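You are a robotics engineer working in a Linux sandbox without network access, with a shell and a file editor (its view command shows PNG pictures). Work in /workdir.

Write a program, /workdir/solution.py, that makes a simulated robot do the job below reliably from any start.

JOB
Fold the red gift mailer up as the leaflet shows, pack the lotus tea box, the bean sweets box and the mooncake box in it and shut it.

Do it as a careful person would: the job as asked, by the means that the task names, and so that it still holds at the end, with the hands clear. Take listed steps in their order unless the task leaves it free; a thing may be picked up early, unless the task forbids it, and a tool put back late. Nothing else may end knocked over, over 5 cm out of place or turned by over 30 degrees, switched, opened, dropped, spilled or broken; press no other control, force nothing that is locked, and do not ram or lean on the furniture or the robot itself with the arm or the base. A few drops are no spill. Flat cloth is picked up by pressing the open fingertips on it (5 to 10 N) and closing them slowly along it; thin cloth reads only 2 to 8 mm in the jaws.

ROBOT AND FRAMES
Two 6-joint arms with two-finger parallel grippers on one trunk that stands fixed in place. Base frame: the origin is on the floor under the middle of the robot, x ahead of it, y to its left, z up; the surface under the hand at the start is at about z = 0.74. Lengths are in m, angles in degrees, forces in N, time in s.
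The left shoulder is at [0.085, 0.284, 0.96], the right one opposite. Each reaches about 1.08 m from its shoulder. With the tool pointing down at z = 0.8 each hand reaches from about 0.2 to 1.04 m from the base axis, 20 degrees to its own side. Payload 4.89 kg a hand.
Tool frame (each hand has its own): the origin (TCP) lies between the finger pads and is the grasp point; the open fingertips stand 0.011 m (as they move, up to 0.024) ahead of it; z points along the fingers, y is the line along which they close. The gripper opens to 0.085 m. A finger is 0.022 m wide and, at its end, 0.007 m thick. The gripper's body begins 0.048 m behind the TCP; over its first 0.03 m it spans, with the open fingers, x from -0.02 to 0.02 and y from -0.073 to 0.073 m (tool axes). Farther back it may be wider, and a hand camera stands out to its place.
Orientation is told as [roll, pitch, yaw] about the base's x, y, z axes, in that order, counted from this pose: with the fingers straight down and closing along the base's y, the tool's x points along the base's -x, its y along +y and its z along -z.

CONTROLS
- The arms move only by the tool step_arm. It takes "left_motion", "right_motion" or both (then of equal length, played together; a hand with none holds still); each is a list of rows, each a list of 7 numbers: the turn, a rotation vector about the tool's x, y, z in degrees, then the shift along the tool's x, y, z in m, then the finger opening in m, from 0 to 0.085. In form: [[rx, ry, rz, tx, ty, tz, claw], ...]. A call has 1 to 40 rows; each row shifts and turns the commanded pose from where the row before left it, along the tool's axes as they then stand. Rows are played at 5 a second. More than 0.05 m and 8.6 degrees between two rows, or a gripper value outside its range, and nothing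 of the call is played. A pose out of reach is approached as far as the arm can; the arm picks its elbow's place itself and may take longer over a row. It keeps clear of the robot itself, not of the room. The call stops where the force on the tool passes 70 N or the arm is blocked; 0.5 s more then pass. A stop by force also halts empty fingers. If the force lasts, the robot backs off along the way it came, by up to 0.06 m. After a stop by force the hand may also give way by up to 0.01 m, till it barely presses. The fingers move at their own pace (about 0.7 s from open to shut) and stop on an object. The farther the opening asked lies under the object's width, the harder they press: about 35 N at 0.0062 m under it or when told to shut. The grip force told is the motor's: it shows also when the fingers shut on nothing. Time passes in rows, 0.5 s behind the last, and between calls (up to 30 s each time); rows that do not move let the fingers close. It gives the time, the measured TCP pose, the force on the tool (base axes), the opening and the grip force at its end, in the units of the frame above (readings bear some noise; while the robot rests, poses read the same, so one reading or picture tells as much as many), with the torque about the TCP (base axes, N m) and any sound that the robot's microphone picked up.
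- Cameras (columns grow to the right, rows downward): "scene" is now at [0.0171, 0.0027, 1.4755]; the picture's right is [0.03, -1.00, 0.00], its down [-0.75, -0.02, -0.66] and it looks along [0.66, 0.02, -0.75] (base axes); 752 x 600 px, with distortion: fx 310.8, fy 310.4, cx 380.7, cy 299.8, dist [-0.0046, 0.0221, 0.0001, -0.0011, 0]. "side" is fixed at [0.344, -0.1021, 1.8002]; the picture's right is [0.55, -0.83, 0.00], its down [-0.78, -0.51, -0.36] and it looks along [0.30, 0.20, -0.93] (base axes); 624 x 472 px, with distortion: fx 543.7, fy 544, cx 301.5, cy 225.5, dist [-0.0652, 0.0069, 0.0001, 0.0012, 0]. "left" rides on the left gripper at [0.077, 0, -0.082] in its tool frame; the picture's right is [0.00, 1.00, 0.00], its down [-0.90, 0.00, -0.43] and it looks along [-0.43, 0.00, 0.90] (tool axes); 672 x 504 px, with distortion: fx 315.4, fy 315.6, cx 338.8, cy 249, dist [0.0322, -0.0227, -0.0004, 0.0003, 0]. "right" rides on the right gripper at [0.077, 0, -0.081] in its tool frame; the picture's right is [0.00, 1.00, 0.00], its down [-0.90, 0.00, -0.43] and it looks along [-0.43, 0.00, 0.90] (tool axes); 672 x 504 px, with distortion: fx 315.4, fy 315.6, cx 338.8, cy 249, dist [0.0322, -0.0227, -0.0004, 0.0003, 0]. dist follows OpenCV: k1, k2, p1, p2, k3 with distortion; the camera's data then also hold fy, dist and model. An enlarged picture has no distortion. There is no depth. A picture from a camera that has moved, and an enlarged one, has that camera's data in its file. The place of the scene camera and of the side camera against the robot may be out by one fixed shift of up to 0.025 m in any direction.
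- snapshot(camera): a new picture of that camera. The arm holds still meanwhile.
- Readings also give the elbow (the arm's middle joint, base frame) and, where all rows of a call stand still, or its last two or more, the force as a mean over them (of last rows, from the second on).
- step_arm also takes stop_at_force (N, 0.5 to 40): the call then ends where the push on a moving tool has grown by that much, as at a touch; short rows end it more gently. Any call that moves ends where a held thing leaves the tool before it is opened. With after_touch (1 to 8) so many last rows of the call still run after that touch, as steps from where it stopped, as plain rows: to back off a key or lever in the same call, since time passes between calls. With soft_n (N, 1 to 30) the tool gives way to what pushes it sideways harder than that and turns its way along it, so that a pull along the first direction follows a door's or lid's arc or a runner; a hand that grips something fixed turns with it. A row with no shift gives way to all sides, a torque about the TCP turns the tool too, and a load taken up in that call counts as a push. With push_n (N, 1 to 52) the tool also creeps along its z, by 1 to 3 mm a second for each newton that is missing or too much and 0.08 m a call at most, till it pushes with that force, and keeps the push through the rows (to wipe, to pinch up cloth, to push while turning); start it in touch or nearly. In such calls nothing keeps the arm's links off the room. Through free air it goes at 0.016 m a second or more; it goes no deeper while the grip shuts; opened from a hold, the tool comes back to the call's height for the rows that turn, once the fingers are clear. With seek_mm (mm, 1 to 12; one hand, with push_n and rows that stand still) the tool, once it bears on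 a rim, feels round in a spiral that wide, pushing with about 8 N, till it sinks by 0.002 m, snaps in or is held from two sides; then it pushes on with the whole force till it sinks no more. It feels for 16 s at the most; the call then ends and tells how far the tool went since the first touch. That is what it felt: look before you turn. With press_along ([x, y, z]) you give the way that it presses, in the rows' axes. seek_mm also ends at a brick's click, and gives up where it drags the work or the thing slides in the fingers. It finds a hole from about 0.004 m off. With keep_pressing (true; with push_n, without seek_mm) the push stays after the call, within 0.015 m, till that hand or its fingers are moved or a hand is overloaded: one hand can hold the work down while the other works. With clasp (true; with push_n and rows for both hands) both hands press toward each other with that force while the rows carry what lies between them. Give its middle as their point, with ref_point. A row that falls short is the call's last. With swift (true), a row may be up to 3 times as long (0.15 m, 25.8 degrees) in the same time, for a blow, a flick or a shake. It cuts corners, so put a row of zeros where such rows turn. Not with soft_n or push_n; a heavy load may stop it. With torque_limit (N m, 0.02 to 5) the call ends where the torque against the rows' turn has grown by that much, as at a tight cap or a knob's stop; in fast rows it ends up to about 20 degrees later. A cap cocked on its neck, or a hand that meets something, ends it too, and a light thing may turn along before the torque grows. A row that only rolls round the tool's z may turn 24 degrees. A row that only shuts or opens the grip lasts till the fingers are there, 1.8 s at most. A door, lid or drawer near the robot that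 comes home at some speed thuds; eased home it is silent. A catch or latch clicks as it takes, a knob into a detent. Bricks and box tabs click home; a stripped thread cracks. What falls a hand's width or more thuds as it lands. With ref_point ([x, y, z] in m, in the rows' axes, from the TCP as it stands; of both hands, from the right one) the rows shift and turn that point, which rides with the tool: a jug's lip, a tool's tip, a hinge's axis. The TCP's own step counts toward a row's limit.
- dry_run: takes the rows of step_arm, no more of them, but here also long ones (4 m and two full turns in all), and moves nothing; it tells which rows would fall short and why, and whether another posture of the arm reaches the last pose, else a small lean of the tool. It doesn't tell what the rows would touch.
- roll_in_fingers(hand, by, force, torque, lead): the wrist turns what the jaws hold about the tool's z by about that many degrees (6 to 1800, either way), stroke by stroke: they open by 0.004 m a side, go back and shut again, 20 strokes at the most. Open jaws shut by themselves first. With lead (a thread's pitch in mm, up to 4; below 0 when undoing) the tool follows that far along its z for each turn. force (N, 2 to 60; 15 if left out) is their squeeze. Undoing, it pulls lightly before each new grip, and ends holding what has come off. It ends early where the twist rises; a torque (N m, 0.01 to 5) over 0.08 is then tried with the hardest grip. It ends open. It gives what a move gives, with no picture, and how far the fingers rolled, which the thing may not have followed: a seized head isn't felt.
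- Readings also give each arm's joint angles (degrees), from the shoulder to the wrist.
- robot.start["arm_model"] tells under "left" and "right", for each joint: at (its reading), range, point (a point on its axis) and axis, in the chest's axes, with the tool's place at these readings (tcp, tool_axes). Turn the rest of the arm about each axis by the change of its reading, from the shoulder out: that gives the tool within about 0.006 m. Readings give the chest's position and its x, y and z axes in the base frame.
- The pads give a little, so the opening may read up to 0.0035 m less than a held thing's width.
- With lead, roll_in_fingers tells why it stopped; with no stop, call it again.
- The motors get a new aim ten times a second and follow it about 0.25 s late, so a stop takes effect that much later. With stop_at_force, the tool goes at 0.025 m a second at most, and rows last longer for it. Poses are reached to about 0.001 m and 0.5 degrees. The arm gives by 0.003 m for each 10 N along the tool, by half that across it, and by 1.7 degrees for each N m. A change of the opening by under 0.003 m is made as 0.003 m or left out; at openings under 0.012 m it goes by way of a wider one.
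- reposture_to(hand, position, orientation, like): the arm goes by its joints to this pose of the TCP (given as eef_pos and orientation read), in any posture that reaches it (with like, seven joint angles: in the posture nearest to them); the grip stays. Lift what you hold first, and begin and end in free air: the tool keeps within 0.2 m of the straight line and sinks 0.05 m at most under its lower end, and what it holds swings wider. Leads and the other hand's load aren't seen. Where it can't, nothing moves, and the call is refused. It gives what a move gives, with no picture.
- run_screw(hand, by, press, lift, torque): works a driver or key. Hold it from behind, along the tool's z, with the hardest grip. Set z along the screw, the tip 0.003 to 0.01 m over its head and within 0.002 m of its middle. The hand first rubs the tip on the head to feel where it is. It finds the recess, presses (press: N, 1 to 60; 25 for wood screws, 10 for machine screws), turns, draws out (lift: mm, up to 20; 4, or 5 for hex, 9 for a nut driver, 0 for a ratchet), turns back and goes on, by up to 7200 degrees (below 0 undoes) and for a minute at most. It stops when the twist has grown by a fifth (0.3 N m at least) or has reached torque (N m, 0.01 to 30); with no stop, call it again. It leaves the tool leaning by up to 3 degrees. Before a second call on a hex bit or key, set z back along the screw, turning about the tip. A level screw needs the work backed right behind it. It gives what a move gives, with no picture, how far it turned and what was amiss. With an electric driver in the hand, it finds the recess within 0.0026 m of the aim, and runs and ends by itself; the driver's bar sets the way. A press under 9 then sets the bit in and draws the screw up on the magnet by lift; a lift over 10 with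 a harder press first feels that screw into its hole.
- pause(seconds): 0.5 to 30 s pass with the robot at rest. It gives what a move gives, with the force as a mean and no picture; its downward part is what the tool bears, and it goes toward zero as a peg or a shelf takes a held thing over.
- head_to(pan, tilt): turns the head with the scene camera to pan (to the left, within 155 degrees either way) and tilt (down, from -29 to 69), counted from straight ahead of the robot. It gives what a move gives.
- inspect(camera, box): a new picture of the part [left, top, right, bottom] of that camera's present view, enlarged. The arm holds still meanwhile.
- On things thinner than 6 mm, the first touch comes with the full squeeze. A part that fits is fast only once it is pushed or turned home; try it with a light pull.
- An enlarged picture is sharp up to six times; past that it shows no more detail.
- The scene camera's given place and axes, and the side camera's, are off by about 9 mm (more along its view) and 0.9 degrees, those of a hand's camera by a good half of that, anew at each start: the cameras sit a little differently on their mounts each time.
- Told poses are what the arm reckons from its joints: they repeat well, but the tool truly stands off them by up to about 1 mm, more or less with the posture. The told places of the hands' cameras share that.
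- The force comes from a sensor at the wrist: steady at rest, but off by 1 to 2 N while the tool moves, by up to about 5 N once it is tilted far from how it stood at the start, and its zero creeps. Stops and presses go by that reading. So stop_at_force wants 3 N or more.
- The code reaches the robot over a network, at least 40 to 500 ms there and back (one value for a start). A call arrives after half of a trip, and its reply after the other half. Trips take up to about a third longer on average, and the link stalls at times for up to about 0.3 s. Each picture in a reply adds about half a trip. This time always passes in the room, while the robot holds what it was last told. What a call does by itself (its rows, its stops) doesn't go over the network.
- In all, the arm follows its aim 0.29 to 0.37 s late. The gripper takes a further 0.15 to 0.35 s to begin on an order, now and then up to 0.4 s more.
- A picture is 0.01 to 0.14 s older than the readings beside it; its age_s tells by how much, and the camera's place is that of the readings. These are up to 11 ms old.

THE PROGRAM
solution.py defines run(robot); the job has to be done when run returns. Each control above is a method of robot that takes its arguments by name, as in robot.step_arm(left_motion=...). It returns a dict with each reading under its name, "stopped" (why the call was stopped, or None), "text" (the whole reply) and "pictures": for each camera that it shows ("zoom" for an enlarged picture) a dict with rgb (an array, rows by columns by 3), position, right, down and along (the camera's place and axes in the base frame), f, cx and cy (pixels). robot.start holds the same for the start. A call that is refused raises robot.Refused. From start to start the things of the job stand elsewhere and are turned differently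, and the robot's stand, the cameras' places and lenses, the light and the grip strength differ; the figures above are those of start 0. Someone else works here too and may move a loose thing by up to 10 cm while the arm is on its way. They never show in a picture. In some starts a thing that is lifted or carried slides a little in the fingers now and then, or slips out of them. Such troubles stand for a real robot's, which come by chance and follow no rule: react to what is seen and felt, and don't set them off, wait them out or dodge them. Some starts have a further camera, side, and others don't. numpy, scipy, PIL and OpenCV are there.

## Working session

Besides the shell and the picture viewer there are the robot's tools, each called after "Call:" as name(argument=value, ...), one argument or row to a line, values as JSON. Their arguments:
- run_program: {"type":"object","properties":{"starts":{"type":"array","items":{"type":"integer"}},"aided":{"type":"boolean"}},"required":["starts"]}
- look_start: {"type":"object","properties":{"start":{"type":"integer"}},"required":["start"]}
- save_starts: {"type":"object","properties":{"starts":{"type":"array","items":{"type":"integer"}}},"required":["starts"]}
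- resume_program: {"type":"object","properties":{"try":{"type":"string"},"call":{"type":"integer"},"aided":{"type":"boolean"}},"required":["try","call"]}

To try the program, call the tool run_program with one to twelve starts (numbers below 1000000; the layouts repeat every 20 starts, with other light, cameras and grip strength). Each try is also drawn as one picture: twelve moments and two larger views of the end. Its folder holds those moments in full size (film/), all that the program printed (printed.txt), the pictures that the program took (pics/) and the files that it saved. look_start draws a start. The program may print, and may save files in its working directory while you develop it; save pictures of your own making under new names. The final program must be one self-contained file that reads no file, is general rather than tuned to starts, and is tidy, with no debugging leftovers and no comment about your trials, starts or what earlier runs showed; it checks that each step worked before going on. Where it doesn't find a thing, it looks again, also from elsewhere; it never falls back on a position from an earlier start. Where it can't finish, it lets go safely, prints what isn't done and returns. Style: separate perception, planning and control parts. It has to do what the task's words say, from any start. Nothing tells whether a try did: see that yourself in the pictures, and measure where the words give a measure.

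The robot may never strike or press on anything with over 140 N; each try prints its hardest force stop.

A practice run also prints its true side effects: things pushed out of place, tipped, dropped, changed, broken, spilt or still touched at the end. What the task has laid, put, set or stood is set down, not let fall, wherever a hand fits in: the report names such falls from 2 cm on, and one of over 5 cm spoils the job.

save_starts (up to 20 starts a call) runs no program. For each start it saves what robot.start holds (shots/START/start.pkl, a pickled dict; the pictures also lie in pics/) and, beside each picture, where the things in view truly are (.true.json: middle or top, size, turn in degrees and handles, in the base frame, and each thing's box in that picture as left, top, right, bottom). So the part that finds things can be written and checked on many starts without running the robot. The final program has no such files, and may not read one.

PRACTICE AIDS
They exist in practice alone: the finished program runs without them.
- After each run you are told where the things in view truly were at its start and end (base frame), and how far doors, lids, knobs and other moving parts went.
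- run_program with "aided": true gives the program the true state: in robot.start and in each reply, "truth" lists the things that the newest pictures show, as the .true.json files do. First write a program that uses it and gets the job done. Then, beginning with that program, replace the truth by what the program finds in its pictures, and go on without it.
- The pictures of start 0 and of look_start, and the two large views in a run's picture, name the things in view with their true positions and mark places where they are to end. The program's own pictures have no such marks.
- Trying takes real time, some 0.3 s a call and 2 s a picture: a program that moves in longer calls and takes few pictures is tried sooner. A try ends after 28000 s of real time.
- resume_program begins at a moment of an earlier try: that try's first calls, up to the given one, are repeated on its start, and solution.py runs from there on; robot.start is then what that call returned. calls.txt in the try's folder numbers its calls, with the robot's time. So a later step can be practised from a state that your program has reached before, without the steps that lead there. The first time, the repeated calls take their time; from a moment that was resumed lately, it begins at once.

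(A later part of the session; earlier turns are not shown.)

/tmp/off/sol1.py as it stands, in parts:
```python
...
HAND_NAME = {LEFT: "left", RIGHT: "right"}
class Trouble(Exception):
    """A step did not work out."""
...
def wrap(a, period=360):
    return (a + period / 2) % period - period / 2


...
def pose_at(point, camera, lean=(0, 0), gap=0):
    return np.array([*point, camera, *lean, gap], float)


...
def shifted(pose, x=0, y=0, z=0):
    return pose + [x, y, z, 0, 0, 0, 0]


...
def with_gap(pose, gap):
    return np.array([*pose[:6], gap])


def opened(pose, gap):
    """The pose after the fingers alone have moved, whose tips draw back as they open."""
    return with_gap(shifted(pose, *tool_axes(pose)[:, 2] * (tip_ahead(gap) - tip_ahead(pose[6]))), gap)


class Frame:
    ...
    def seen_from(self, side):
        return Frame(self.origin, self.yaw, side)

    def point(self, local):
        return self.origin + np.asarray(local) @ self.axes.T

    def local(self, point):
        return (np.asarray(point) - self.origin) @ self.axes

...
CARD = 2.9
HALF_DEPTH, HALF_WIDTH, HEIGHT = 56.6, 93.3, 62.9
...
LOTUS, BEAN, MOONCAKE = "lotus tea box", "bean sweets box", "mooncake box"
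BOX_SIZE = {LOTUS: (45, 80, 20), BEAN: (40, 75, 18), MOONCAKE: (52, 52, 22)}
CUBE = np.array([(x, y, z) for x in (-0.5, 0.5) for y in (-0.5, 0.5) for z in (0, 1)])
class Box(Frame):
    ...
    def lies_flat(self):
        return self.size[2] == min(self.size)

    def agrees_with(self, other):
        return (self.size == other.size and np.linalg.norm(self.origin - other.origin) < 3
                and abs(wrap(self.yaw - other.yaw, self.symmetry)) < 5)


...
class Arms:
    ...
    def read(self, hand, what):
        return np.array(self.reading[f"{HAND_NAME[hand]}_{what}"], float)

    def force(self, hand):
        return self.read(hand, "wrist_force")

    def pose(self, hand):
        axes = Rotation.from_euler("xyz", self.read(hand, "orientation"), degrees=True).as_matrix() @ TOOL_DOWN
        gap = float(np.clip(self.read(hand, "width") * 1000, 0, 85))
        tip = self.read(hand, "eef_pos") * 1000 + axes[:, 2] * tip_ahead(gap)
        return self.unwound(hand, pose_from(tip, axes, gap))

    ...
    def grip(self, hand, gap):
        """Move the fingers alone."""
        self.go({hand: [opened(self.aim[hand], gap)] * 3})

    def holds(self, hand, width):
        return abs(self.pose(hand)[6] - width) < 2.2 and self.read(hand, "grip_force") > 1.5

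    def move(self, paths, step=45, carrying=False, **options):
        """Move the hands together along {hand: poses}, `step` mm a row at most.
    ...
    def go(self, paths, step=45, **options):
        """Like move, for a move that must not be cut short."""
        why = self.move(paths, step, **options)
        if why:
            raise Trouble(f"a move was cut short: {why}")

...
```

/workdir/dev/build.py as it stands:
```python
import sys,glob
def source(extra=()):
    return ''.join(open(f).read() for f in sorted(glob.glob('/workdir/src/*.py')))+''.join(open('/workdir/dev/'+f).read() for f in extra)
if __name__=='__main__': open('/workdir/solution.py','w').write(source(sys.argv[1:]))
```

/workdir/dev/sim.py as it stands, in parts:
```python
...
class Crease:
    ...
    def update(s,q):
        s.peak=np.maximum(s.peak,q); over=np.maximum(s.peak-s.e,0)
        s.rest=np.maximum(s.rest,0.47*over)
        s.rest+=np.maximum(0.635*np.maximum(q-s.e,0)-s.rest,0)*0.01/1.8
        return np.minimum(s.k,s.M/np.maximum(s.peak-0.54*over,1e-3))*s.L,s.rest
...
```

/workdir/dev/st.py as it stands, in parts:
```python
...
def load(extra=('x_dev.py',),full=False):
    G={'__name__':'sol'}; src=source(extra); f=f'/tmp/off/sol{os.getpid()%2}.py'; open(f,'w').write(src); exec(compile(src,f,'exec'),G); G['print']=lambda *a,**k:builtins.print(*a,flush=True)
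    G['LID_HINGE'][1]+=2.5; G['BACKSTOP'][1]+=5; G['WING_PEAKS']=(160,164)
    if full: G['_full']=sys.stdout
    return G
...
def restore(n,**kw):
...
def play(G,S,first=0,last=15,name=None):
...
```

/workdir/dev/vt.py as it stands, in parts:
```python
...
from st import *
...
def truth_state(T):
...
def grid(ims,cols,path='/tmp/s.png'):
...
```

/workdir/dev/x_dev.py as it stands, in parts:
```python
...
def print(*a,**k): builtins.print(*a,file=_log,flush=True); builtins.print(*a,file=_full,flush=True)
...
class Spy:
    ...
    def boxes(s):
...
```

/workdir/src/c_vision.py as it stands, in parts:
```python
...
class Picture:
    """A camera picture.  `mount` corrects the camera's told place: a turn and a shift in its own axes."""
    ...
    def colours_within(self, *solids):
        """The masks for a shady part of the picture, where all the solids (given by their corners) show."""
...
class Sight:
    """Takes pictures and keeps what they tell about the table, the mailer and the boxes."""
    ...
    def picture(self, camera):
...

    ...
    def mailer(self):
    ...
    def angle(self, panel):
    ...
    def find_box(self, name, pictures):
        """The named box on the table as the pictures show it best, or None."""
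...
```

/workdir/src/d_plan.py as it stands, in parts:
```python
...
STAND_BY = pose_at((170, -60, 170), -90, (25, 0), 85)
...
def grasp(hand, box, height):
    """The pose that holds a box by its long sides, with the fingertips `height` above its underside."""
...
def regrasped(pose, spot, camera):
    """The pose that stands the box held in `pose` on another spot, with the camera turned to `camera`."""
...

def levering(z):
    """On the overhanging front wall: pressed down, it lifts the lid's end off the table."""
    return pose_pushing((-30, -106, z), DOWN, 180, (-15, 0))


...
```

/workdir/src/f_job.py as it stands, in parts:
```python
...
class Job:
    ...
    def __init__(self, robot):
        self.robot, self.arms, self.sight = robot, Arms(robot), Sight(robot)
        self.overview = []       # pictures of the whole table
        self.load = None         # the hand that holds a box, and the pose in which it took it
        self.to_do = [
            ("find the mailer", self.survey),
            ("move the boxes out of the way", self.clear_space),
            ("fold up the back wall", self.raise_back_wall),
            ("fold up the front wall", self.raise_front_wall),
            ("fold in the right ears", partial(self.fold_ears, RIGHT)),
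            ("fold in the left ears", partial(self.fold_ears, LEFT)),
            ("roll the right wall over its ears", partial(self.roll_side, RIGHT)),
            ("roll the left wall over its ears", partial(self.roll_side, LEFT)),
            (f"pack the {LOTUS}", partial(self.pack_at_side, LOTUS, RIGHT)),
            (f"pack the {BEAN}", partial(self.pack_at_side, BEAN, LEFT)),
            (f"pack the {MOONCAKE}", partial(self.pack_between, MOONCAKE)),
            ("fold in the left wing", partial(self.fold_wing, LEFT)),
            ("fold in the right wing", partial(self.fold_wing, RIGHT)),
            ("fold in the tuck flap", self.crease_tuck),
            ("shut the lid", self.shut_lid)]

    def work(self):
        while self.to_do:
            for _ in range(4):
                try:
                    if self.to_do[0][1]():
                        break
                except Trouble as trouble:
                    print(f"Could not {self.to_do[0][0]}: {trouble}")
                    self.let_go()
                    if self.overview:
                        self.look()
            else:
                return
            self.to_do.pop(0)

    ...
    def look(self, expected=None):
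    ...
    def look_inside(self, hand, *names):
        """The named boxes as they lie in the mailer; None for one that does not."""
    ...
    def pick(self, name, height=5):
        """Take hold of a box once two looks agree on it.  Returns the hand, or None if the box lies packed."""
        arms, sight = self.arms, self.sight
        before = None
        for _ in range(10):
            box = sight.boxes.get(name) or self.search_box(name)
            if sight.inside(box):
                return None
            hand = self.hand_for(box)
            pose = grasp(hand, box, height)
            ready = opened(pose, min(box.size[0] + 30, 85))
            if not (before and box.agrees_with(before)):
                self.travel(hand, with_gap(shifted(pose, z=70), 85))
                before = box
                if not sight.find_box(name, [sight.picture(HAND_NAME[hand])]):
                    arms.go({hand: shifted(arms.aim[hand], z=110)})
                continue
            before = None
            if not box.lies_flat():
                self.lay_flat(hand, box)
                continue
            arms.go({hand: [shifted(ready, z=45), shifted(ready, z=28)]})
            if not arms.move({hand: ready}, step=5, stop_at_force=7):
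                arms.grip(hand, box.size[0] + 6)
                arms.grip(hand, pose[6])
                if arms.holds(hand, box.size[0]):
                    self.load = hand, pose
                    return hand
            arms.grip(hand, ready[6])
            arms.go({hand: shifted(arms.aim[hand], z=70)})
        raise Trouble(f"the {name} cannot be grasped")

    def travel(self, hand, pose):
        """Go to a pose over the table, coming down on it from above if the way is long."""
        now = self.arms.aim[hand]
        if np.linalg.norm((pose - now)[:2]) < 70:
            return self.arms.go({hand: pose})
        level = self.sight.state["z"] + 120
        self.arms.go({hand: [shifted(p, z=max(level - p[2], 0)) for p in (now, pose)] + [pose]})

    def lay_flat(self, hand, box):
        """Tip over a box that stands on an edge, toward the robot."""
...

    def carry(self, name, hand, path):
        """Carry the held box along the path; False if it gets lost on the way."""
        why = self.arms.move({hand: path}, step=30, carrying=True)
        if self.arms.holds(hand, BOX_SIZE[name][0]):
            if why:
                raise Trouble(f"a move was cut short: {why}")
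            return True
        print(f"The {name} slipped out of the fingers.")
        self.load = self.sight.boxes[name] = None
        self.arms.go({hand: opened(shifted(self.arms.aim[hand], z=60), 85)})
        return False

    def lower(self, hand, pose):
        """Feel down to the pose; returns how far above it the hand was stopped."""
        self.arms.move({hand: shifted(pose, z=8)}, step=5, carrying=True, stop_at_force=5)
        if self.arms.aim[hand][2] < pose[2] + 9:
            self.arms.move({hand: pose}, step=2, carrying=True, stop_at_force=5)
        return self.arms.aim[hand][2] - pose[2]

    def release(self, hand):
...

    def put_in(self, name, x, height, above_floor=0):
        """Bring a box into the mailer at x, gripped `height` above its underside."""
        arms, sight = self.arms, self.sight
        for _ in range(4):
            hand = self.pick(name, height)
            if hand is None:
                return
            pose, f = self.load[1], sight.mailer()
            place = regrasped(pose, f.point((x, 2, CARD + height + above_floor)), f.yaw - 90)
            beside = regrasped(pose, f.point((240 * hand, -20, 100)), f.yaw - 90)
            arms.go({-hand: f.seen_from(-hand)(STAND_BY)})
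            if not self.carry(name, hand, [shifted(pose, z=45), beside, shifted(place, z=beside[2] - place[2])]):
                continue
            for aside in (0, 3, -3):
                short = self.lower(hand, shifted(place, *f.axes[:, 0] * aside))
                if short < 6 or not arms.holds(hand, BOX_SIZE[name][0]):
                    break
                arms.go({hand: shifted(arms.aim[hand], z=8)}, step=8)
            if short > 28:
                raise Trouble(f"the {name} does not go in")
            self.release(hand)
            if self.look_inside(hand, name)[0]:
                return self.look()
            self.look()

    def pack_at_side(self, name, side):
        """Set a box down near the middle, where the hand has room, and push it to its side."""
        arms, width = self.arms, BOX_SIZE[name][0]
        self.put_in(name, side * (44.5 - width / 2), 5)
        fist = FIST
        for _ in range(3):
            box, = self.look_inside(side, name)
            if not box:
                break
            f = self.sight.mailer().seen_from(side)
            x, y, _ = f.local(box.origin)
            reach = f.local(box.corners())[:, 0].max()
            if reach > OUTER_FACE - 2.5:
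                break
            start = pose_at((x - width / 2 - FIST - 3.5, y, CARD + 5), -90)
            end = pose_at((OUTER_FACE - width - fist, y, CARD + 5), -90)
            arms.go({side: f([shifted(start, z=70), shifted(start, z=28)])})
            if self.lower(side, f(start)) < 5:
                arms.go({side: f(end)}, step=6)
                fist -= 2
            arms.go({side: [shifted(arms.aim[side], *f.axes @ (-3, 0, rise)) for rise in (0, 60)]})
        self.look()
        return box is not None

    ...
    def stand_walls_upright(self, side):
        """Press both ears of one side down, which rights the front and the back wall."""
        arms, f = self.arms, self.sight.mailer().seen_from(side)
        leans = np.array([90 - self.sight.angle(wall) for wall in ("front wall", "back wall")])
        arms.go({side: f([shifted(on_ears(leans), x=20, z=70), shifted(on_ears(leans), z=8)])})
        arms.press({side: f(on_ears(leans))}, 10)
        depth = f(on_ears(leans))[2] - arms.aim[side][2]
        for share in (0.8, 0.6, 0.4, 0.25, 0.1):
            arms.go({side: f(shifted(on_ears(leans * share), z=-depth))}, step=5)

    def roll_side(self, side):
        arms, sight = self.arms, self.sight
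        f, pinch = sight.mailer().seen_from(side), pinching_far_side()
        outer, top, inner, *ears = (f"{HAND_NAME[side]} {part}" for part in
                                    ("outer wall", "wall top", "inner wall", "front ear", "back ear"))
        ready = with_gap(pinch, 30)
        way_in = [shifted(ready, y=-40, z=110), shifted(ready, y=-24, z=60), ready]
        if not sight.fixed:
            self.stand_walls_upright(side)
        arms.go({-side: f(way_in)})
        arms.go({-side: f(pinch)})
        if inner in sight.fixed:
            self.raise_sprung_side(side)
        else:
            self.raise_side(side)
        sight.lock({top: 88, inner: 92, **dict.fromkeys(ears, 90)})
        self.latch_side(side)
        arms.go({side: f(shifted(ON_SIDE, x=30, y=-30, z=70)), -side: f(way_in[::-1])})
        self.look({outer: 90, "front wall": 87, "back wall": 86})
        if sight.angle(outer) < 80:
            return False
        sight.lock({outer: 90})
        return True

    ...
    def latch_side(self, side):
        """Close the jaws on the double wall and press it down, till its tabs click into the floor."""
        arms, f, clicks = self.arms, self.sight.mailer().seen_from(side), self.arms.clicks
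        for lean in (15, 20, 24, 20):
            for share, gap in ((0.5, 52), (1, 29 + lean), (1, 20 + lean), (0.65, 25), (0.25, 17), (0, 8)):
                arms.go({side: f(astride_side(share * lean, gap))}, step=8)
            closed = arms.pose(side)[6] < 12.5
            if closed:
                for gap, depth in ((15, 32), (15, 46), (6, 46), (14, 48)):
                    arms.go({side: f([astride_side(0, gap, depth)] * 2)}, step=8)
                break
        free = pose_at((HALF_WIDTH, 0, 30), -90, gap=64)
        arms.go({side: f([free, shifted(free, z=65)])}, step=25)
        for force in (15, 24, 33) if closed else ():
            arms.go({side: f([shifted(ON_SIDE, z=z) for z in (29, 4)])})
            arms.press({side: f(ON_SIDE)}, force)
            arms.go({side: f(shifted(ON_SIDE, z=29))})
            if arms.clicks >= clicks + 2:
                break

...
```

```bash
cd /workdir; cat > /tmp/r1.py <<'E'
import re,sys,glob
for f in sorted(glob.glob(sys.argv[1]+'/full.txt')):
    A={}; step=None; out=[]; n=0
    for l in open(f):
        if l.startswith('--'): step=l; n=0; k='r' if 'right' in l else 'l'; mx=0; row=None
        if not l.startswith('#'): continue
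        body=l.split('@')[-1]; A.update({a:int(b) for a,b in re.findall(r' ([a-z]+)(-?\d+)(?= |$)',body)})
        if step and 'roll' in step:
            mx=max(mx,A.get(k+'wt',0))
            if row is None and A.get(k+'wt',0)>60: row=f"{k}: fw{A['fw']} bw{A['bw']}"
            if 'click' in l and 'ove:' not in l: row+=' click'+re.search(('R' if k=='r' else 'L')+r' \S+ F\S+,(\S+)',l)[1]
            if 'ove:' in l: out.append(f"{row} max{mx} end{A[k+'wt']}")
    print(f.split('_')[1][5:7],' | '.join(out[:2]))
E
python3 /tmp/r1.py 'runs/025_*'; awk '/^-- roll the right/{c++} c==1' runs/025_start20/full.txt | sed -n '2,12p' | cut -c1-110; awk '/^-- roll the left/{c++} c==1' runs/025_start44/full.txt | sed -n '12,22p' | cut -c1-140 | sed 's/| R 9[0-9],[^@]*//; s/@[0-9,-]* //'
```

```text
20 r: fw91 bw88 max76 end44 | None max59 end37
21 r: fw87 bw87 click10 max99 end83
26 r: fw90 bw89 click14 max99 end84
28 r: fw91 bw89 click14 max99 end81
29 r: fw90 bw87 click12 max99 end82
30 r: fw88 bw88 click13 max99 end84
33 r: fw92 bw86 click0 max99 end83
34 r: fw91 bw86 click1 max99 end82
36 r: fw89 bw88 click0 max99 end84
37 r: fw88 bw87 click-0 max100 end81
44 r: fw90 bw88 click15 max99 end84
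72 r: fw90 bw88 click0 max99 end83
#132 t262 R 93,-1,72.8 F-1,-0,0 w72 @581,1,-90 
#133 t263 R 93,-0,63.5 F0,0,6 w73 @581,1,-90 
#134 t264 R 92,0,62.9 F0,-0,8 w73 @581,1,-90 
#135 t266 R 93,0,60.8 F1,-0,7 w64 @581,1,-90 fw83 bw79
#136 t268 R 93,0,59.6 F0,-1,6 w57 @581,1,-90 fw86 bw82
#137 t274 R 93,1,58.3 F-0,-1,6 w50 @581,1,-90 fw89 bw85
#138 t279 R 93,1,57.3 F0,-1,8 w44 @581,1,-90 fw91 lid-2
#139 t281 R 93,1,56.6 F0,-0,7 w39 @581,1,-90 lid-4 bw88
#140 t284 L -90,8,15.9 F-0,1,1 w30 | R 93,1,56.4 F-0,-2,8 w39 @581,1,-90 
#141 t287 L -89,9,15.3 F-1,0,2 w3 | R 93,1,56.4 F0,-1,7 w39 @581,1,-90 lfe90 lbe90
#142 t292 L -90,9,15.3 F-0,0,3 w3 | R 243,-1,35.6 F1,-1,-1 @581,0,-90 lid-2
#208 t408 L -80,1,64.2 F-1,-2,2 w60 lwt75
#209 t409 L -79,1,52.9 F1,-1,2 w60 lwt93 liw11
#210 t410 L -85,-0,42.5 F3,-0,2 w61 lwt98 liw24
#211 t412 L -74,1,32.8 F-2,0,3 w53 liw33
#212 t414 L -81,1,30.4 F2,0,2 w44 liw46
#213 t414 L -86,1,31.1 F2,-0,1 w34 liw55 stopped in row 1 (left hand): the held thing left the tool; 
#214 t416 L -86,2,31.0 F1,1,3 w34 
#215 t417 L -87,0,32.6 F1,-0,0 w26 liw61
#216 t419 L -87,2,34.3 F1,-1,1 w19 lwt85 liw80
#217 t421 L -89,1,33.9 F3,-1,0 w14 lwt76 liw95
#218 t423 L -76,0,30.7 F-0,-0,1 w53 liw63
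```

```bash
cd /workdir; cat > /tmp/k1.py <<'E'
import sys; sys.path.insert(0,'/workdir/dev')
from st import *
G=load(); S=restore('L15_8'); J=play(G,S,8,8); A=J.arms; f=J.sight.mailer().seen_from(1); pose_at=G['pose_at']
for gap in (10.5,15):
    A.go({1:f([pose_at((90,0,90),-90,gap=gap)]*4+[pose_at((90,0,24),-90,gap=gap)])}); o=[]
    for z in (20,16,13,10,7,4):
        A.go({1:f(pose_at((90,0,z),-90,gap=gap))},step=4); o.append(f"{z}:{f.local(A.pose(1)[:3])[2]:.1f} F{A.force(1)[2]:.0f}")
    print(gap,*o,sep=' | ')
E
timeout 300 python3 /tmp/k1.py 2>&1 | tail -3; grep -h "click" runs/025_*/full.txt | grep -v "ove:" | sed 's/.*heard/heard/' | sort | uniq -c; for s in 21 26 28 29 30 33 34 36 37 72 44; do echo -n "$s: "; grep -E "^#[0-9]+ t[0-9]+ .*[LR] -?(89|90|91),-?[0-9],(1[89]|2[01])\.[0-9] F[-0-9,]* w(8|9|10|11|12)\b" runs/025_start$s/full.txt | grep -oE "[LR] -?(89|90|91),-?[0-9],(1[89]|2[01])\.[0-9] F[-0-9,]* w[0-9]+" | awk '{printf "%s%s ",$1,$4}'; done
```

```text
10.5 | 20:19.7 F0 | 16:15.6 F0 | 13:13.1 F0 | 10:9.7 F0 | 7:6.4 F-0 | 4:3.8 F0
15 | 20:19.8 F-0 | 16:15.9 F0 | 13:12.9 F-0 | 10:9.7 F0 | 7:6.6 F-0 | 4:3.7 F0
     21 heard: click, click
21: Rw9 Lw10 26: Lw9 28: Rw9 Lw9 29: Rw9 Lw9 30: Rw10 Lw9 33: Rw10 Lw10 34: Rw10 Lw10 36: Rw10 Lw9 37: Rw10 Lw10 72: Rw10 Lw9 44: Rw10 Lw11 
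```

```bash
cd /workdir; awk '/^-- pack the moon/{c++} c>=1' runs/025_start29/full.txt | head -40 | cut -c1-150 | sed 's/@[0-9,-]* //' | grep -v "^#[0-9]* t[0-9]* *$"; grep -h -B4 "slipped out" runs/025_start72/full.txt runs/023_start27/full.txt | cut -c1-150; grep -i -h "cake\|fall" runs/025_start29/printed.txt runs/025_start29/*.json 2>/dev/null | head -3 | cut -c1-200
```

```text
-- pack the mooncake box
#281 t529 L -2,-10,100.4 F-1,0,-2 w85 
  packed lotu [48.  0.  3.] (45, 80, 20) err [-0.2  1.1]
  packed bean [-52.   1.   3.] (40, 75, 18) err [-1.1  0.6]
#284 t534 L -381,-53,81.8 F0,-1,-0 w85 
  box moon [532. 381. 740.] 0 (52, 52, 22) err [0.3 1.1]
#286 t536 L -381,-53,48.6 F-0,-1,0 w82 
#287 t538 L -381,-53,20.2 F0,-1,0 w82 
#288 t540 L -381,-53,13.1 F1,-1,-0 w58 
#289 t543 L -380,-53,12.1 F-0,-1,-0 w52 
#290 t544 L -380,-53,12.1 F-0,-1,0 w52 
#291 t548 L -4,1,100.3 F-0,-0,-1 w52 
#292 t550 L -4,1,76.8 F0,-0,-0 w48  stopped in row 5 (left hand): the held thing left the tool; the commanded pose is now the measured one
#292 t550 mooncake box: X F2  l:48,-0,13,-1 b:-52,2,12,0 m:-5,1,14,0 stopped in row 5 (left hand): the held thing left the tool; the comman
Could not pack the mooncake box: the mooncake box does not go in
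#293 t552 L -380,-53,111.5 F1,-1,-0 w48 
#294 t557 L -380,-53,18.2 F0,-1,-0 w48 
#295 t559 L -380,-53,10.8 F0,-0,-0 w48 
#296 t561 L -380,-53,13.0 F0,-1,0 w59 
#297 t562 L -380,-53,87.3 F-0,-1,-1 w59 
  look True 0.70 [-1.1 -0.1] -0.3 
-- pack the mooncake box
#304 t572 L 0,-11,100.1 F-0,-1,-1 w85 
  packed lotu [48.  1.  3.] (45, 80, 20) err [0.1 0.3]
  packed bean none
#305 t572 mooncake box: False F2  l:48,-0,13,-1 b:-52,2,12,0 m:-5,1,14,0
-- pack the mooncake box
#307 t577 L -1,-10,100.1 F-0,-0,0 w85 
  packed lotu [48.  1.  3.] (45, 80, 20) err [-0.2  0.3]
  packed bean [-53.   2.   3.] (40, 75, 18) err [-0.7  1.1]
#310 t583 L -380,-53,81.6 F0,-0,-0 w85 
  box moon none
#14 t20 L -218,236,11.9 F0,0,0 w70 @658,-91,-73 
#15 t22 L -218,236,6.4 F0,0,0 w46 @658,-91,-73 
#16 t24 L -218,236,5.6 F0,0,1 w40 @658,-91,-73 
#17 t27 L -373,268,45.1 F-0,0,-0 w36 @658,-91,-73  stopped in row 8 (left hand): the held thing left the tool; the commanded pose is now the measured 
The bean sweets box slipped out of the fingers.
--
#243 t491 L -433,214,4.5 F0,-0,0 w46 @588,-3,-90  stops so far: 1, the hardest at 70 N
#244 t494 L -433,214,3.0 F1,-0,0 w40 @588,-3,-90  stops so far: 1, the hardest at 70 N
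#245 t495 L -433,214,3.0 F0,-0,0 w40 @588,-3,-90  stops so far: 1, the hardest at 70 N
#246 t498 L -323,80,76.5 F1,-0,0 w36 @588,-3,-90  stops so far: 1, the hardest at 70 N stopped in row 9 (left hand): the held thing left the tool; the
The bean sweets box slipped out of the fingers.
```

```bash
cd /workdir; cp -r src /tmp/src_bak4; python3 - <<'E'
p='src/f_job.py'; s=open(p).read()
def rep(a,b):
    global s
    assert s.count(a)==1,(a,s.count(a)); s=s.replace(a,b)
rep("for share in (0.8, 0.6, 0.4, 0.25, 0.1):","for share in (0.8, 0.6, 0.42, 0.27):      # not quite upright, or they would bar the side wall's way")
rep('''        self.latch_side(side)
''','''        clicks = arms.clicks
        self.latch_side(side)
''')
rep('''        if sight.angle(outer) < 80:
            return False
''','''        if sight.angle(outer) < 80 or (arms.clicks == clicks and self.failures < 2):
            return False
''')
rep('''                for gap, depth in ((15, 32), (15, 46), (6, 46), (14, 48)):
''','''                arms.grip(-side, 13)         # lets the ears settle under the wall
                for gap, depth in ((14, 32), (14, 46), (5, 46), (13, 47), (13, 54), (5, 54), (14, 55)):
''')
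rep('''            for _ in range(4):
                try:
                    if self.to_do[0][1]():''','''            for self.failures in range(4):
                try:
                    if self.to_do[0][1]():''')
rep('''        self.load = None         # the hand''','''        self.failures = 0        # of the step in hand
        self.load = None         # the hand''')

a=s.index("            pose = grasp(hand, box, height)\n            ready ="); b=s.index("    def travel(")
s=s[:a]+'''            if not (before and box.agrees_with(before)):
                self.travel(hand, with_gap(shifted(grasp(hand, box, height), z=70), 85))
                before = box
                if not sight.find_box(name, [sight.picture(HAND_NAME[hand])]):
                    arms.go({hand: shifted(arms.aim[hand], z=110)})
                continue
            before = None
            if not box.lies_flat():
                self.lay_flat(hand, box)
            elif self.take(hand, box, height, spare=30):
                return hand
        raise Trouble(f"the {name} cannot be grasped")

    def take(self, hand, box, height, spare):
        """Come down on a box with the jaws `spare` wider than it, and shut them on it."""
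        arms, pose = self.arms, grasp(hand, box, height)
        ready = opened(pose, min(box.size[0] + spare, 85))
        arms.go({hand: [shifted(ready, z=45), shifted(ready, z=28)]})
        if not arms.move({hand: ready}, step=5, stop_at_force=7):
            arms.grip(hand, box.size[0] + 6)
            arms.grip(hand, pose[6])
            if arms.holds(hand, box.size[0]):
                self.load = hand, pose
                return True
        arms.grip(hand, ready[6])
        arms.go({hand: shifted(arms.aim[hand], z=70)})
        return False

'''+s[b:]
a=s.index("    def carry("); b=s.index("    def lower(")
s=s[:a]+'''    def carry(self, name, hand, path):
        """Carry the held box along the path; False if it gets lost on the way."""
        why = self.arms.move({hand: path}, step=30, carrying=True)
        if self.lost(name, hand):
            return False
        if why:
            raise Trouble(f"a move was cut short: {why}")
        return True

    def lost(self, name, hand):
        """Whether the box has left the fingers; if so, the hand draws up."""
        if self.arms.holds(hand, BOX_SIZE[name][0]):
            return False
        print(f"The {name} slipped out of the fingers.")
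        self.load = self.sight.boxes[name] = None
        self.arms.go({hand: shifted(self.arms.aim[hand], z=70)})
        return True

'''+s[b:]
a=s.index("    def put_in("); b=s.index("    def pack_at_side(")
s=s[:a]+'''    def put_in(self, name, x, height, above_floor=0):
        """Bring a box into the mailer at x, gripped `height` above its underside."""
        arms, sight = self.arms, self.sight
        for _ in range(5):
            hand = self.pick(name, height)
            if hand is None:
                return
            pose, f = self.load[1], sight.mailer()
            place = regrasped(pose, f.point((x, 2, CARD + height + above_floor)), f.yaw - 90)
            arms.go({-hand: f.seen_from(-hand)(STAND_BY)})
            way = [regrasped(pose, f.point(spot), f.yaw - 90) for spot in way_over_wall(hand, x, height)]
            seated = self.carry(name, hand, [shifted(pose, z=45), *way]) and self.seat(name, hand, place)
            box, = self.look_inside(hand, name)
            if box and not seated and has_room(box, f) and self.take(hand, box, height, spare=10):
                self.load = hand, pose
                place = regrasped(arms.aim[hand], place[:3], place[3])
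                if self.carry(name, hand, [shifted(arms.aim[hand], z=12), shifted(place, z=12)]):
                    self.seat(name, hand, place)
            self.look()
            if box:
                return

    def seat(self, name, hand, place):
        """Lower the held box to its place, feeling for a way past what it meets, and let go of it."""
        arms = self.arms
        for aside in (0, 3, -3):
            if aside:
                arms.go({hand: shifted(arms.aim[hand], z=8)}, step=8)
            short = self.lower(hand, shifted(place, *self.sight.mailer().axes[:, 0] * aside))
            if self.lost(name, hand):
                return False
            if short < 6:
                break
        self.release(hand)
        return True

'''+s[b:]
open(p,'w').write(s)
p='src/d_plan.py'; s=open(p).read()
rep('''def levering(z):''','''def way_over_wall(side, x, height):
    """Where the fingertips go that bring a box, held `height` above its underside, low over a side wall to x."""
    over = HEIGHT + 14 + height
    return [(side * 240, -20, over), (side * 42, 0, over), (x, 2, max(30 + height, 38))]


def has_room(box, mailer):
    """Whether the hand fits round a long box that lies in the mailer."""
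    return (box.lies_flat() and box.symmetry == 180 and abs(mailer.local(box.origin)[0]) < 26
            and abs(wrap(box.yaw - mailer.yaw, 180)) < 15)


def levering(z):''')
open(p,'w').write(s)
E
python3 /tmp/b4.py '/workdir/runs/025_*' 1 > /tmp/o.txt; wc -l /tmp/o.txt; grep "MISS\|EXTRA\|EDGE" /tmp/o.txt; grep -oE "[lbm] -?[0-9.]+,-?[0-9.]+" /tmp/o.txt | tr ', ' '  ' | awk '{x=$2<0?-$2:$2; y=$3<0?-$3:$3; if(x>mx[$1])mx[$1]=x; if(y>my[$1])my[$1]=y} END{for(k in mx) print k,mx[k],my[k]}'; cat > /tmp/b3.py <<'E'
import sys; sys.path.insert(0,'/workdir/dev')
from vt import *
ims=[]; ms=[]
for f in sys.argv[1:]:
    D=pickle.load(open(sorted(glob.glob(f'/workdir/runs/{f}*.pkl'))[0],'rb')); c=list(D['pics'])[-1]; p=Picture(c,D['pics'][c],D['mounts'][c]); V=Sight(None); V.state=D['state']
    C=p.colours_within(*(V.mailer().point(CUBE*size+(0,0,z)) for size,z in (((166,108,30),CARD),((166,104,0),HEIGHT+CARD))))
    im=p.rgb.clip(0,255).astype(np.uint8); m=np.full_like(im,255)
    for k,col in (('card',(200,0,0)),('dark',(60,60,60)),(LOTUS,(0,130,0)),(BEAN,(0,0,255)),(MOONCAKE,(255,200,0))): m[C[k]]=col
    ims+=[im[150:340,190:490],m[150:340,190:490]]
grid(ims,4)
E
python3 /tmp/b3.py 025_start36/box_300 025_start29/box_305
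```

```text
55 /tmp/o.txt
025_start29/box_305 | 1.0 | l -0.3,0.1,-0 | b MISSED | m -1.1,1.6,1
025_start36/box_292 | 1.0 | l 0.1,1.1,-0 | b MISSED | m -0.6,0.6,0
l 1.5 2.5
m 1.9 2.7
b 1.3 1.7Traceback (most recent call last):
  File "/tmp/b3.py", line 5, in <module>
    D=pickle.load(open(sorted(glob.glob(f'/workdir/runs/{f}*.pkl'))[0],'rb')); c=list(D['pics'])[-1]; p=Picture(c,D['pics'][c],D['mounts'][c]); V=Sight(None); V.state=D['state']
                       ~~~~~~~~~~~~~~~~~~~~~~~~~~~~~~~~~~~~~~~~~~~~^^^
IndexError: list index out of range
```

View /tmp/s.png

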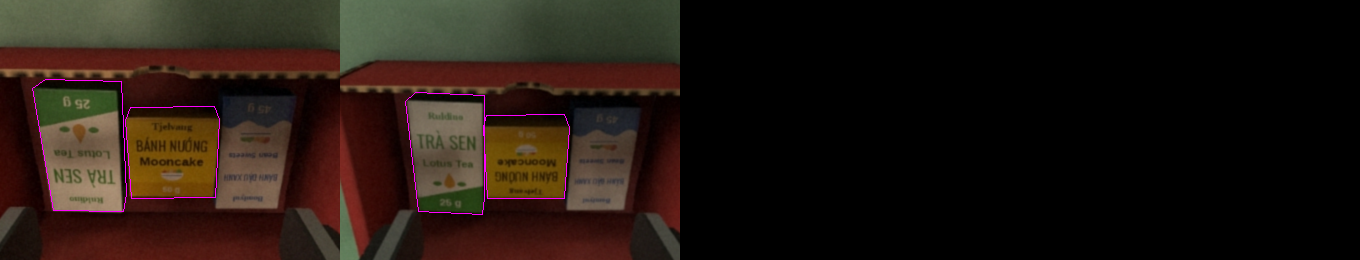

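```bash
cd /workdir; ls; wc -l src/*.py dev/*.py; cat dev/build.py
```

```text
dev
pics
runs
shots
solution.py
src
start0
   154 src/a_head.py
    97 src/b_model.py
   433 src/c_vision.py
   215 src/d_plan.py
   128 src/e_control.py
   547 src/f_job.py
     4 dev/build.py
    18 dev/cam.py
    16 dev/e1.py
    23 dev/e2.py
    17 dev/e3.py
    48 dev/e4.py
    31 dev/e5.py
    51 dev/e6.py
    47 dev/e7.py
    17 dev/geo0.py
    91 dev/lib0.py
    17 dev/mkres.py
     9 dev/off.py
     1 dev/sids.py
   313 dev/sim.py
    30 dev/st.py
    16 dev/vt.py
    13 dev/x1.py
     9 dev/x2.py
     8 dev/x3.py
    54 dev/x4.py
    11 dev/x5.py
    21 dev/x6.py
    98 dev/x_dev.py
    10 dev/x_res.py
    85 dev/x_truth.py
  2632 total
import sys,glob
def source(extra=()):
    return ''.join(open(f).read() for f in sorted(glob.glob('/workdir/src/*.py')))+''.join(open('/workdir/dev/'+f).read() for f in extra)
if __name__=='__main__': open('/workdir/solution.py','w').write(source(sys.argv[1:]))
```

```bash
cd /workdir; cat src/a_head.py src/b_model.py
```

```text
"""Fold the red gift mailer, pack three boxes in it and shut it.

Lengths are in mm and angles in degrees.  The mailer's own frame has its origin
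on the table under the middle of its floor, y toward the lid and z up.
"""
from functools import cached_property, partial

import cv2
import numpy as np
from scipy.spatial.transform import Rotation

LEFT, RIGHT = -1, 1
HAND_NAME = {LEFT: "left", RIGHT: "right"}


class Trouble(Exception):
    """A step did not work out."""


def sin(a):
    return np.sin(np.radians(a))


def cos(a):
    return np.cos(np.radians(a))


def wrap(a, period=360):
    return (a + period / 2) % period - period / 2


def turn(axis, angle):
    return cv2.Rodrigues(np.radians(np.multiply(axis, float(angle))))[0]


def turn_z(angle):
    return np.array([[cos(angle), -sin(angle), 0], [sin(angle), cos(angle), 0], [0, 0, 1]])


def steps(first, last, most):
    """Values from first to last, both included, at most `most` apart."""
    return np.linspace(first, last, max(1, int(np.ceil(abs(last - first) / most))) + 1)


def blend(x, *knots):
    """The piecewise linear function through the knots (x, value), at x."""
    xs = [k[0] for k in knots]
    values = np.array([k[1] for k in knots], float)
    if values.ndim == 1:
        return np.interp(x, xs, values)
    return np.array([np.interp(x, xs, column) for column in values.T])


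# ---------------------------------------------------------------- hand poses
#
# A pose is [x, y, z, camera, lean x, lean y, gap]: the point midway between the
# fingertips, the azimuth of the hand's camera side, the angles by which the hand's
# body leans toward x and toward y, and the opening.

TOOL_DOWN = np.diag([-1.0, 1.0, -1.0])
FINGER_HALF_WIDTH, FINGER_THICKNESS = 11.0, 7.0


def tool_axes(pose):
    return turn((-pose[5], pose[4], 0), 1) @ turn_z(pose[3] + 180) @ TOOL_DOWN


def tip_ahead(gap):
    """How far the fingertips stand ahead of the TCP."""
    return np.sqrt(57.5 ** 2 - (gap / 2 - 5.7) ** 2) - 33


def tcp_of(pose):
    return pose[:3] - tool_axes(pose)[:, 2] * tip_ahead(pose[6])


def pose_at(point, camera, lean=(0, 0), gap=0):
    return np.array([*point, camera, *lean, gap], float)


def pose_pushing(point, way, camera, lean=(0, 0), gap=0):
    """The pose whose fingertips, pushing along `way`, just touch a plane through `point`."""
    pose = pose_at(point, camera, lean, gap)
    x, y, _ = np.abs(np.dot(way, tool_axes(pose)))
    pose[:3] -= np.multiply(way, FINGER_HALF_WIDTH * x + (gap / 2 + FINGER_THICKNESS) * y)
    return pose


def pose_with_finger(point, which, camera, lean=(0, 0), gap=0, outer=False):
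    """The pose that puts the pad's end (or the back) of the finger on the side `which` at `point`."""
    pose = pose_at(point, camera, lean, gap)
    across = tool_axes(pose)[:, 1]
    pose[:3] -= across * np.sign(across @ which) * (gap / 2 + outer * FINGER_THICKNESS)
    return pose


def pose_touching(point, way, which, camera, lean=(0, 0), gap=0):
    """Like pose_pushing, for the one finger on the side `which`."""
    pose = pose_at(point, camera, lean, gap)
    axes = tool_axes(pose)
    x, y, _ = np.abs(np.dot(way, axes))
    pose[:3] -= np.multiply(way, FINGER_HALF_WIDTH * x + FINGER_THICKNESS / 2 * y)
    pose[:3] -= axes[:, 1] * np.sign(axes[:, 1] @ which) * (gap + FINGER_THICKNESS) / 2
    return pose


def shifted(pose, x=0, y=0, z=0):
    return pose + [x, y, z, 0, 0, 0, 0]


def swung(pose, pivot, axis, angle):
    """The pose, turned as a whole about the level axis through `pivot`."""
    swing = turn(axis, angle)
    return pose_from(pivot + swing @ (pose[:3] - pivot), swing @ tool_axes(pose), pose[6])


def pose_from(point, axes, gap):
    body = -axes[:, 2]
    lean = body[:2] / max(np.hypot(*body[:2]), 1e-9) * np.degrees(np.arccos(min(body[2], 1)))
    camera = turn((-lean[1], lean[0], 0), -1) @ axes[:, 0]
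    return pose_at(point, np.degrees(np.arctan2(camera[1], camera[0])), lean, gap)


def with_gap(pose, gap):
    return np.array([*pose[:6], gap])


def opened(pose, gap):
    """The pose after the fingers alone have moved, whose tips draw back as they open."""
    return with_gap(shifted(pose, *tool_axes(pose)[:, 2] * (tip_ahead(gap) - tip_ahead(pose[6]))), gap)


class Frame:
    """A frame standing on the table; mirrored, it lets one plan serve both sides."""

    def __init__(self, origin, yaw, side=RIGHT):
        self.origin, self.yaw, self.side = np.array(origin, float), yaw, side
        self.axes = turn_z(yaw) * [side, 1, 1]

    def seen_from(self, side):
        return Frame(self.origin, self.yaw, side)

    def point(self, local):
        return self.origin + np.asarray(local) @ self.axes.T

    def local(self, point):
        return (np.asarray(point) - self.origin) @ self.axes

    def __call__(self, pose):
        """A pose, or a list of them, in the base frame."""
        if isinstance(pose, list):
            return [self(p) for p in pose]
        camera = self.yaw + (pose[3] if self.side == RIGHT else 180 - pose[3])
        return pose_at(self.point(pose[:3]), camera, self.axes[:2, :2] @ pose[4:6], pose[6])


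# --------------------------------------------------------- the mailer's model

CARD = 2.9
HALF_DEPTH, HALF_WIDTH, HEIGHT = 56.6, 93.3, 62.9


class Panel:
    """A convex piece of the flat blank, hinged to its parent about `axis` through `pivot`."""

    def __init__(self, parent, pivot, axis, outline):
        self.parent, self.pivot, self.axis = parent, np.array([*pivot, 0.0]), np.array([*axis, 0.0])
        self.outline = np.array([(x, y, 0) for x, y in outline], float)
        runs = np.roll(self.outline, -1, 0) - self.outline
        normals = np.cross(runs, (0, 0, 1)) / np.linalg.norm(runs, axis=1)[:, None]
        self.normals = normals * np.sign(normals[0] @ (self.outline[0] - self.outline.mean(0)))
        self.reaches = (self.normals * self.outline).sum(1)
        marks = [(corner + run * u, normal) for corner, run, normal in zip(self.outline, runs, self.normals)
                 for n in [int(np.linalg.norm(run) / 4)] for u in (np.arange(n) + 1) / (n + 1)]
        marks = [(p, normal) for p, normal in marks if abs(p[0]) > 14 or p[1] > -110]    # not at the thumb notch
        self.rim, self.rim_normals = map(np.array, zip(*marks))


def blank_panels():
    def both(half):
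        return half + [(-x, y) for x, y in reversed(half)]

    panels = {
        "floor": Panel(None, (0, 0), (1, 0), both([(93.3, -56.6), (93.3, 56.6)])),
        "front wall": Panel("floor", (0, -56.6), (-1, 0), both([(91.4, -56.6), (91.4, -119.5)])),
        "back wall": Panel("floor", (0, 56.6), (1, 0), both([(91.4, 56.6), (91.4, 119.7)])),
        "lid": Panel("back wall", (0, 119.7), (1, 0), both([(83.3, 119.7), (83.3, 229.4)])),
        "tuck flap": Panel("lid", (0, 229.4), (1, 0), both(
            [(78, 229.4), (78, 264), (76.3, 272.7), (71.6, 279.9), (64.4, 284.6), (56, 286.3)])),
    }
    ear = [(90, 59.9), (139, 59.9), (143, 63), (143, 101.5), (117, 116), (90, 118)]
    wing = [(82, 123), (92, 124.5), (103, 130), (114, 139), (125, 152), (136.5, 169), (136.5, 204), (82, 223)]
    for side, name in HAND_NAME.items():
        for part, parent, outline in (
                ("front ear", "front wall", [(x, -y) for x, y in ear]),
                ("back ear", "back wall", ear),
                ("lid wing", "lid", wing),
                ("outer wall", "floor", [(93.3, -58), (156.2, -58), (156.2, 58), (93.3, 58)]),
                ("wall top", f"{name} outer wall", [(156.2, -54.3), (163.1, -54), (163.1, 54), (156.2, 54.3)]),
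                ("inner wall", f"{name} wall top", [(163.1, -54), (224.6, -51), (224.6, 51), (163.1, 54)])):
            outline = [(side * x, y) for x, y in outline]
            panels[f"{name} {part}"] = Panel(parent, outline[0], (0, -side), outline)
    return panels


PANELS = blank_panels()
SLOTS = np.array([(sx * 87.2, sy * y, 0) for sx in (-1, 1) for sy in (-1, 1) for y in steps(22, 38, 4)])


def placed_panels(state):
    """Axes and offset of each panel, which take the flat blank's points to the base frame.

    The state holds x, y, z (of the table) and yaw, and the angle of each panel's crease.
    """
    placed = {"floor": (turn_z(state["yaw"]), np.array([state["x"], state["y"], state["z"] + CARD / 2]))}
    for name, panel in PANELS.items():
        if panel.parent:
            axes, offset = placed[panel.parent]
            fold = turn(panel.axis, state[name])
            placed[name] = axes @ fold, offset + axes @ (panel.pivot - fold @ panel.pivot)
    return placed


def covers(state, points, margin):
    """Which of the points lie within about `margin` of the flat blank."""
    flat = Frame((state["x"], state["y"], 0), state["yaw"]).local(points)
    return np.any([(flat @ panel.normals.T <= panel.reaches + margin).all(-1) for panel in PANELS.values()], 0)


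LOTUS, BEAN, MOONCAKE = "lotus tea box", "bean sweets box", "mooncake box"
BOX_SIZE = {LOTUS: (45, 80, 20), BEAN: (40, 75, 18), MOONCAKE: (52, 52, 22)}
CUBE = np.array([(x, y, z) for x in (-0.5, 0.5) for y in (-0.5, 0.5) for z in (0, 1)])


class Box(Frame):
    """A box as it stands: its frame lies under its middle, and `size` goes along that frame's axes."""

    def __init__(self, x, y, z, yaw, size):
        super().__init__((x, y, z), yaw)
        self.size = size
        self.symmetry = 90 if size[0] == size[1] else 180

    def corners(self):
        return self.point(CUBE * self.size)

    def lies_flat(self):
        return self.size[2] == min(self.size)

    def agrees_with(self, other):
        return (self.size == other.size and np.linalg.norm(self.origin - other.origin) < 3
                and abs(wrap(self.yaw - other.yaw, self.symmetry)) < 5)
```

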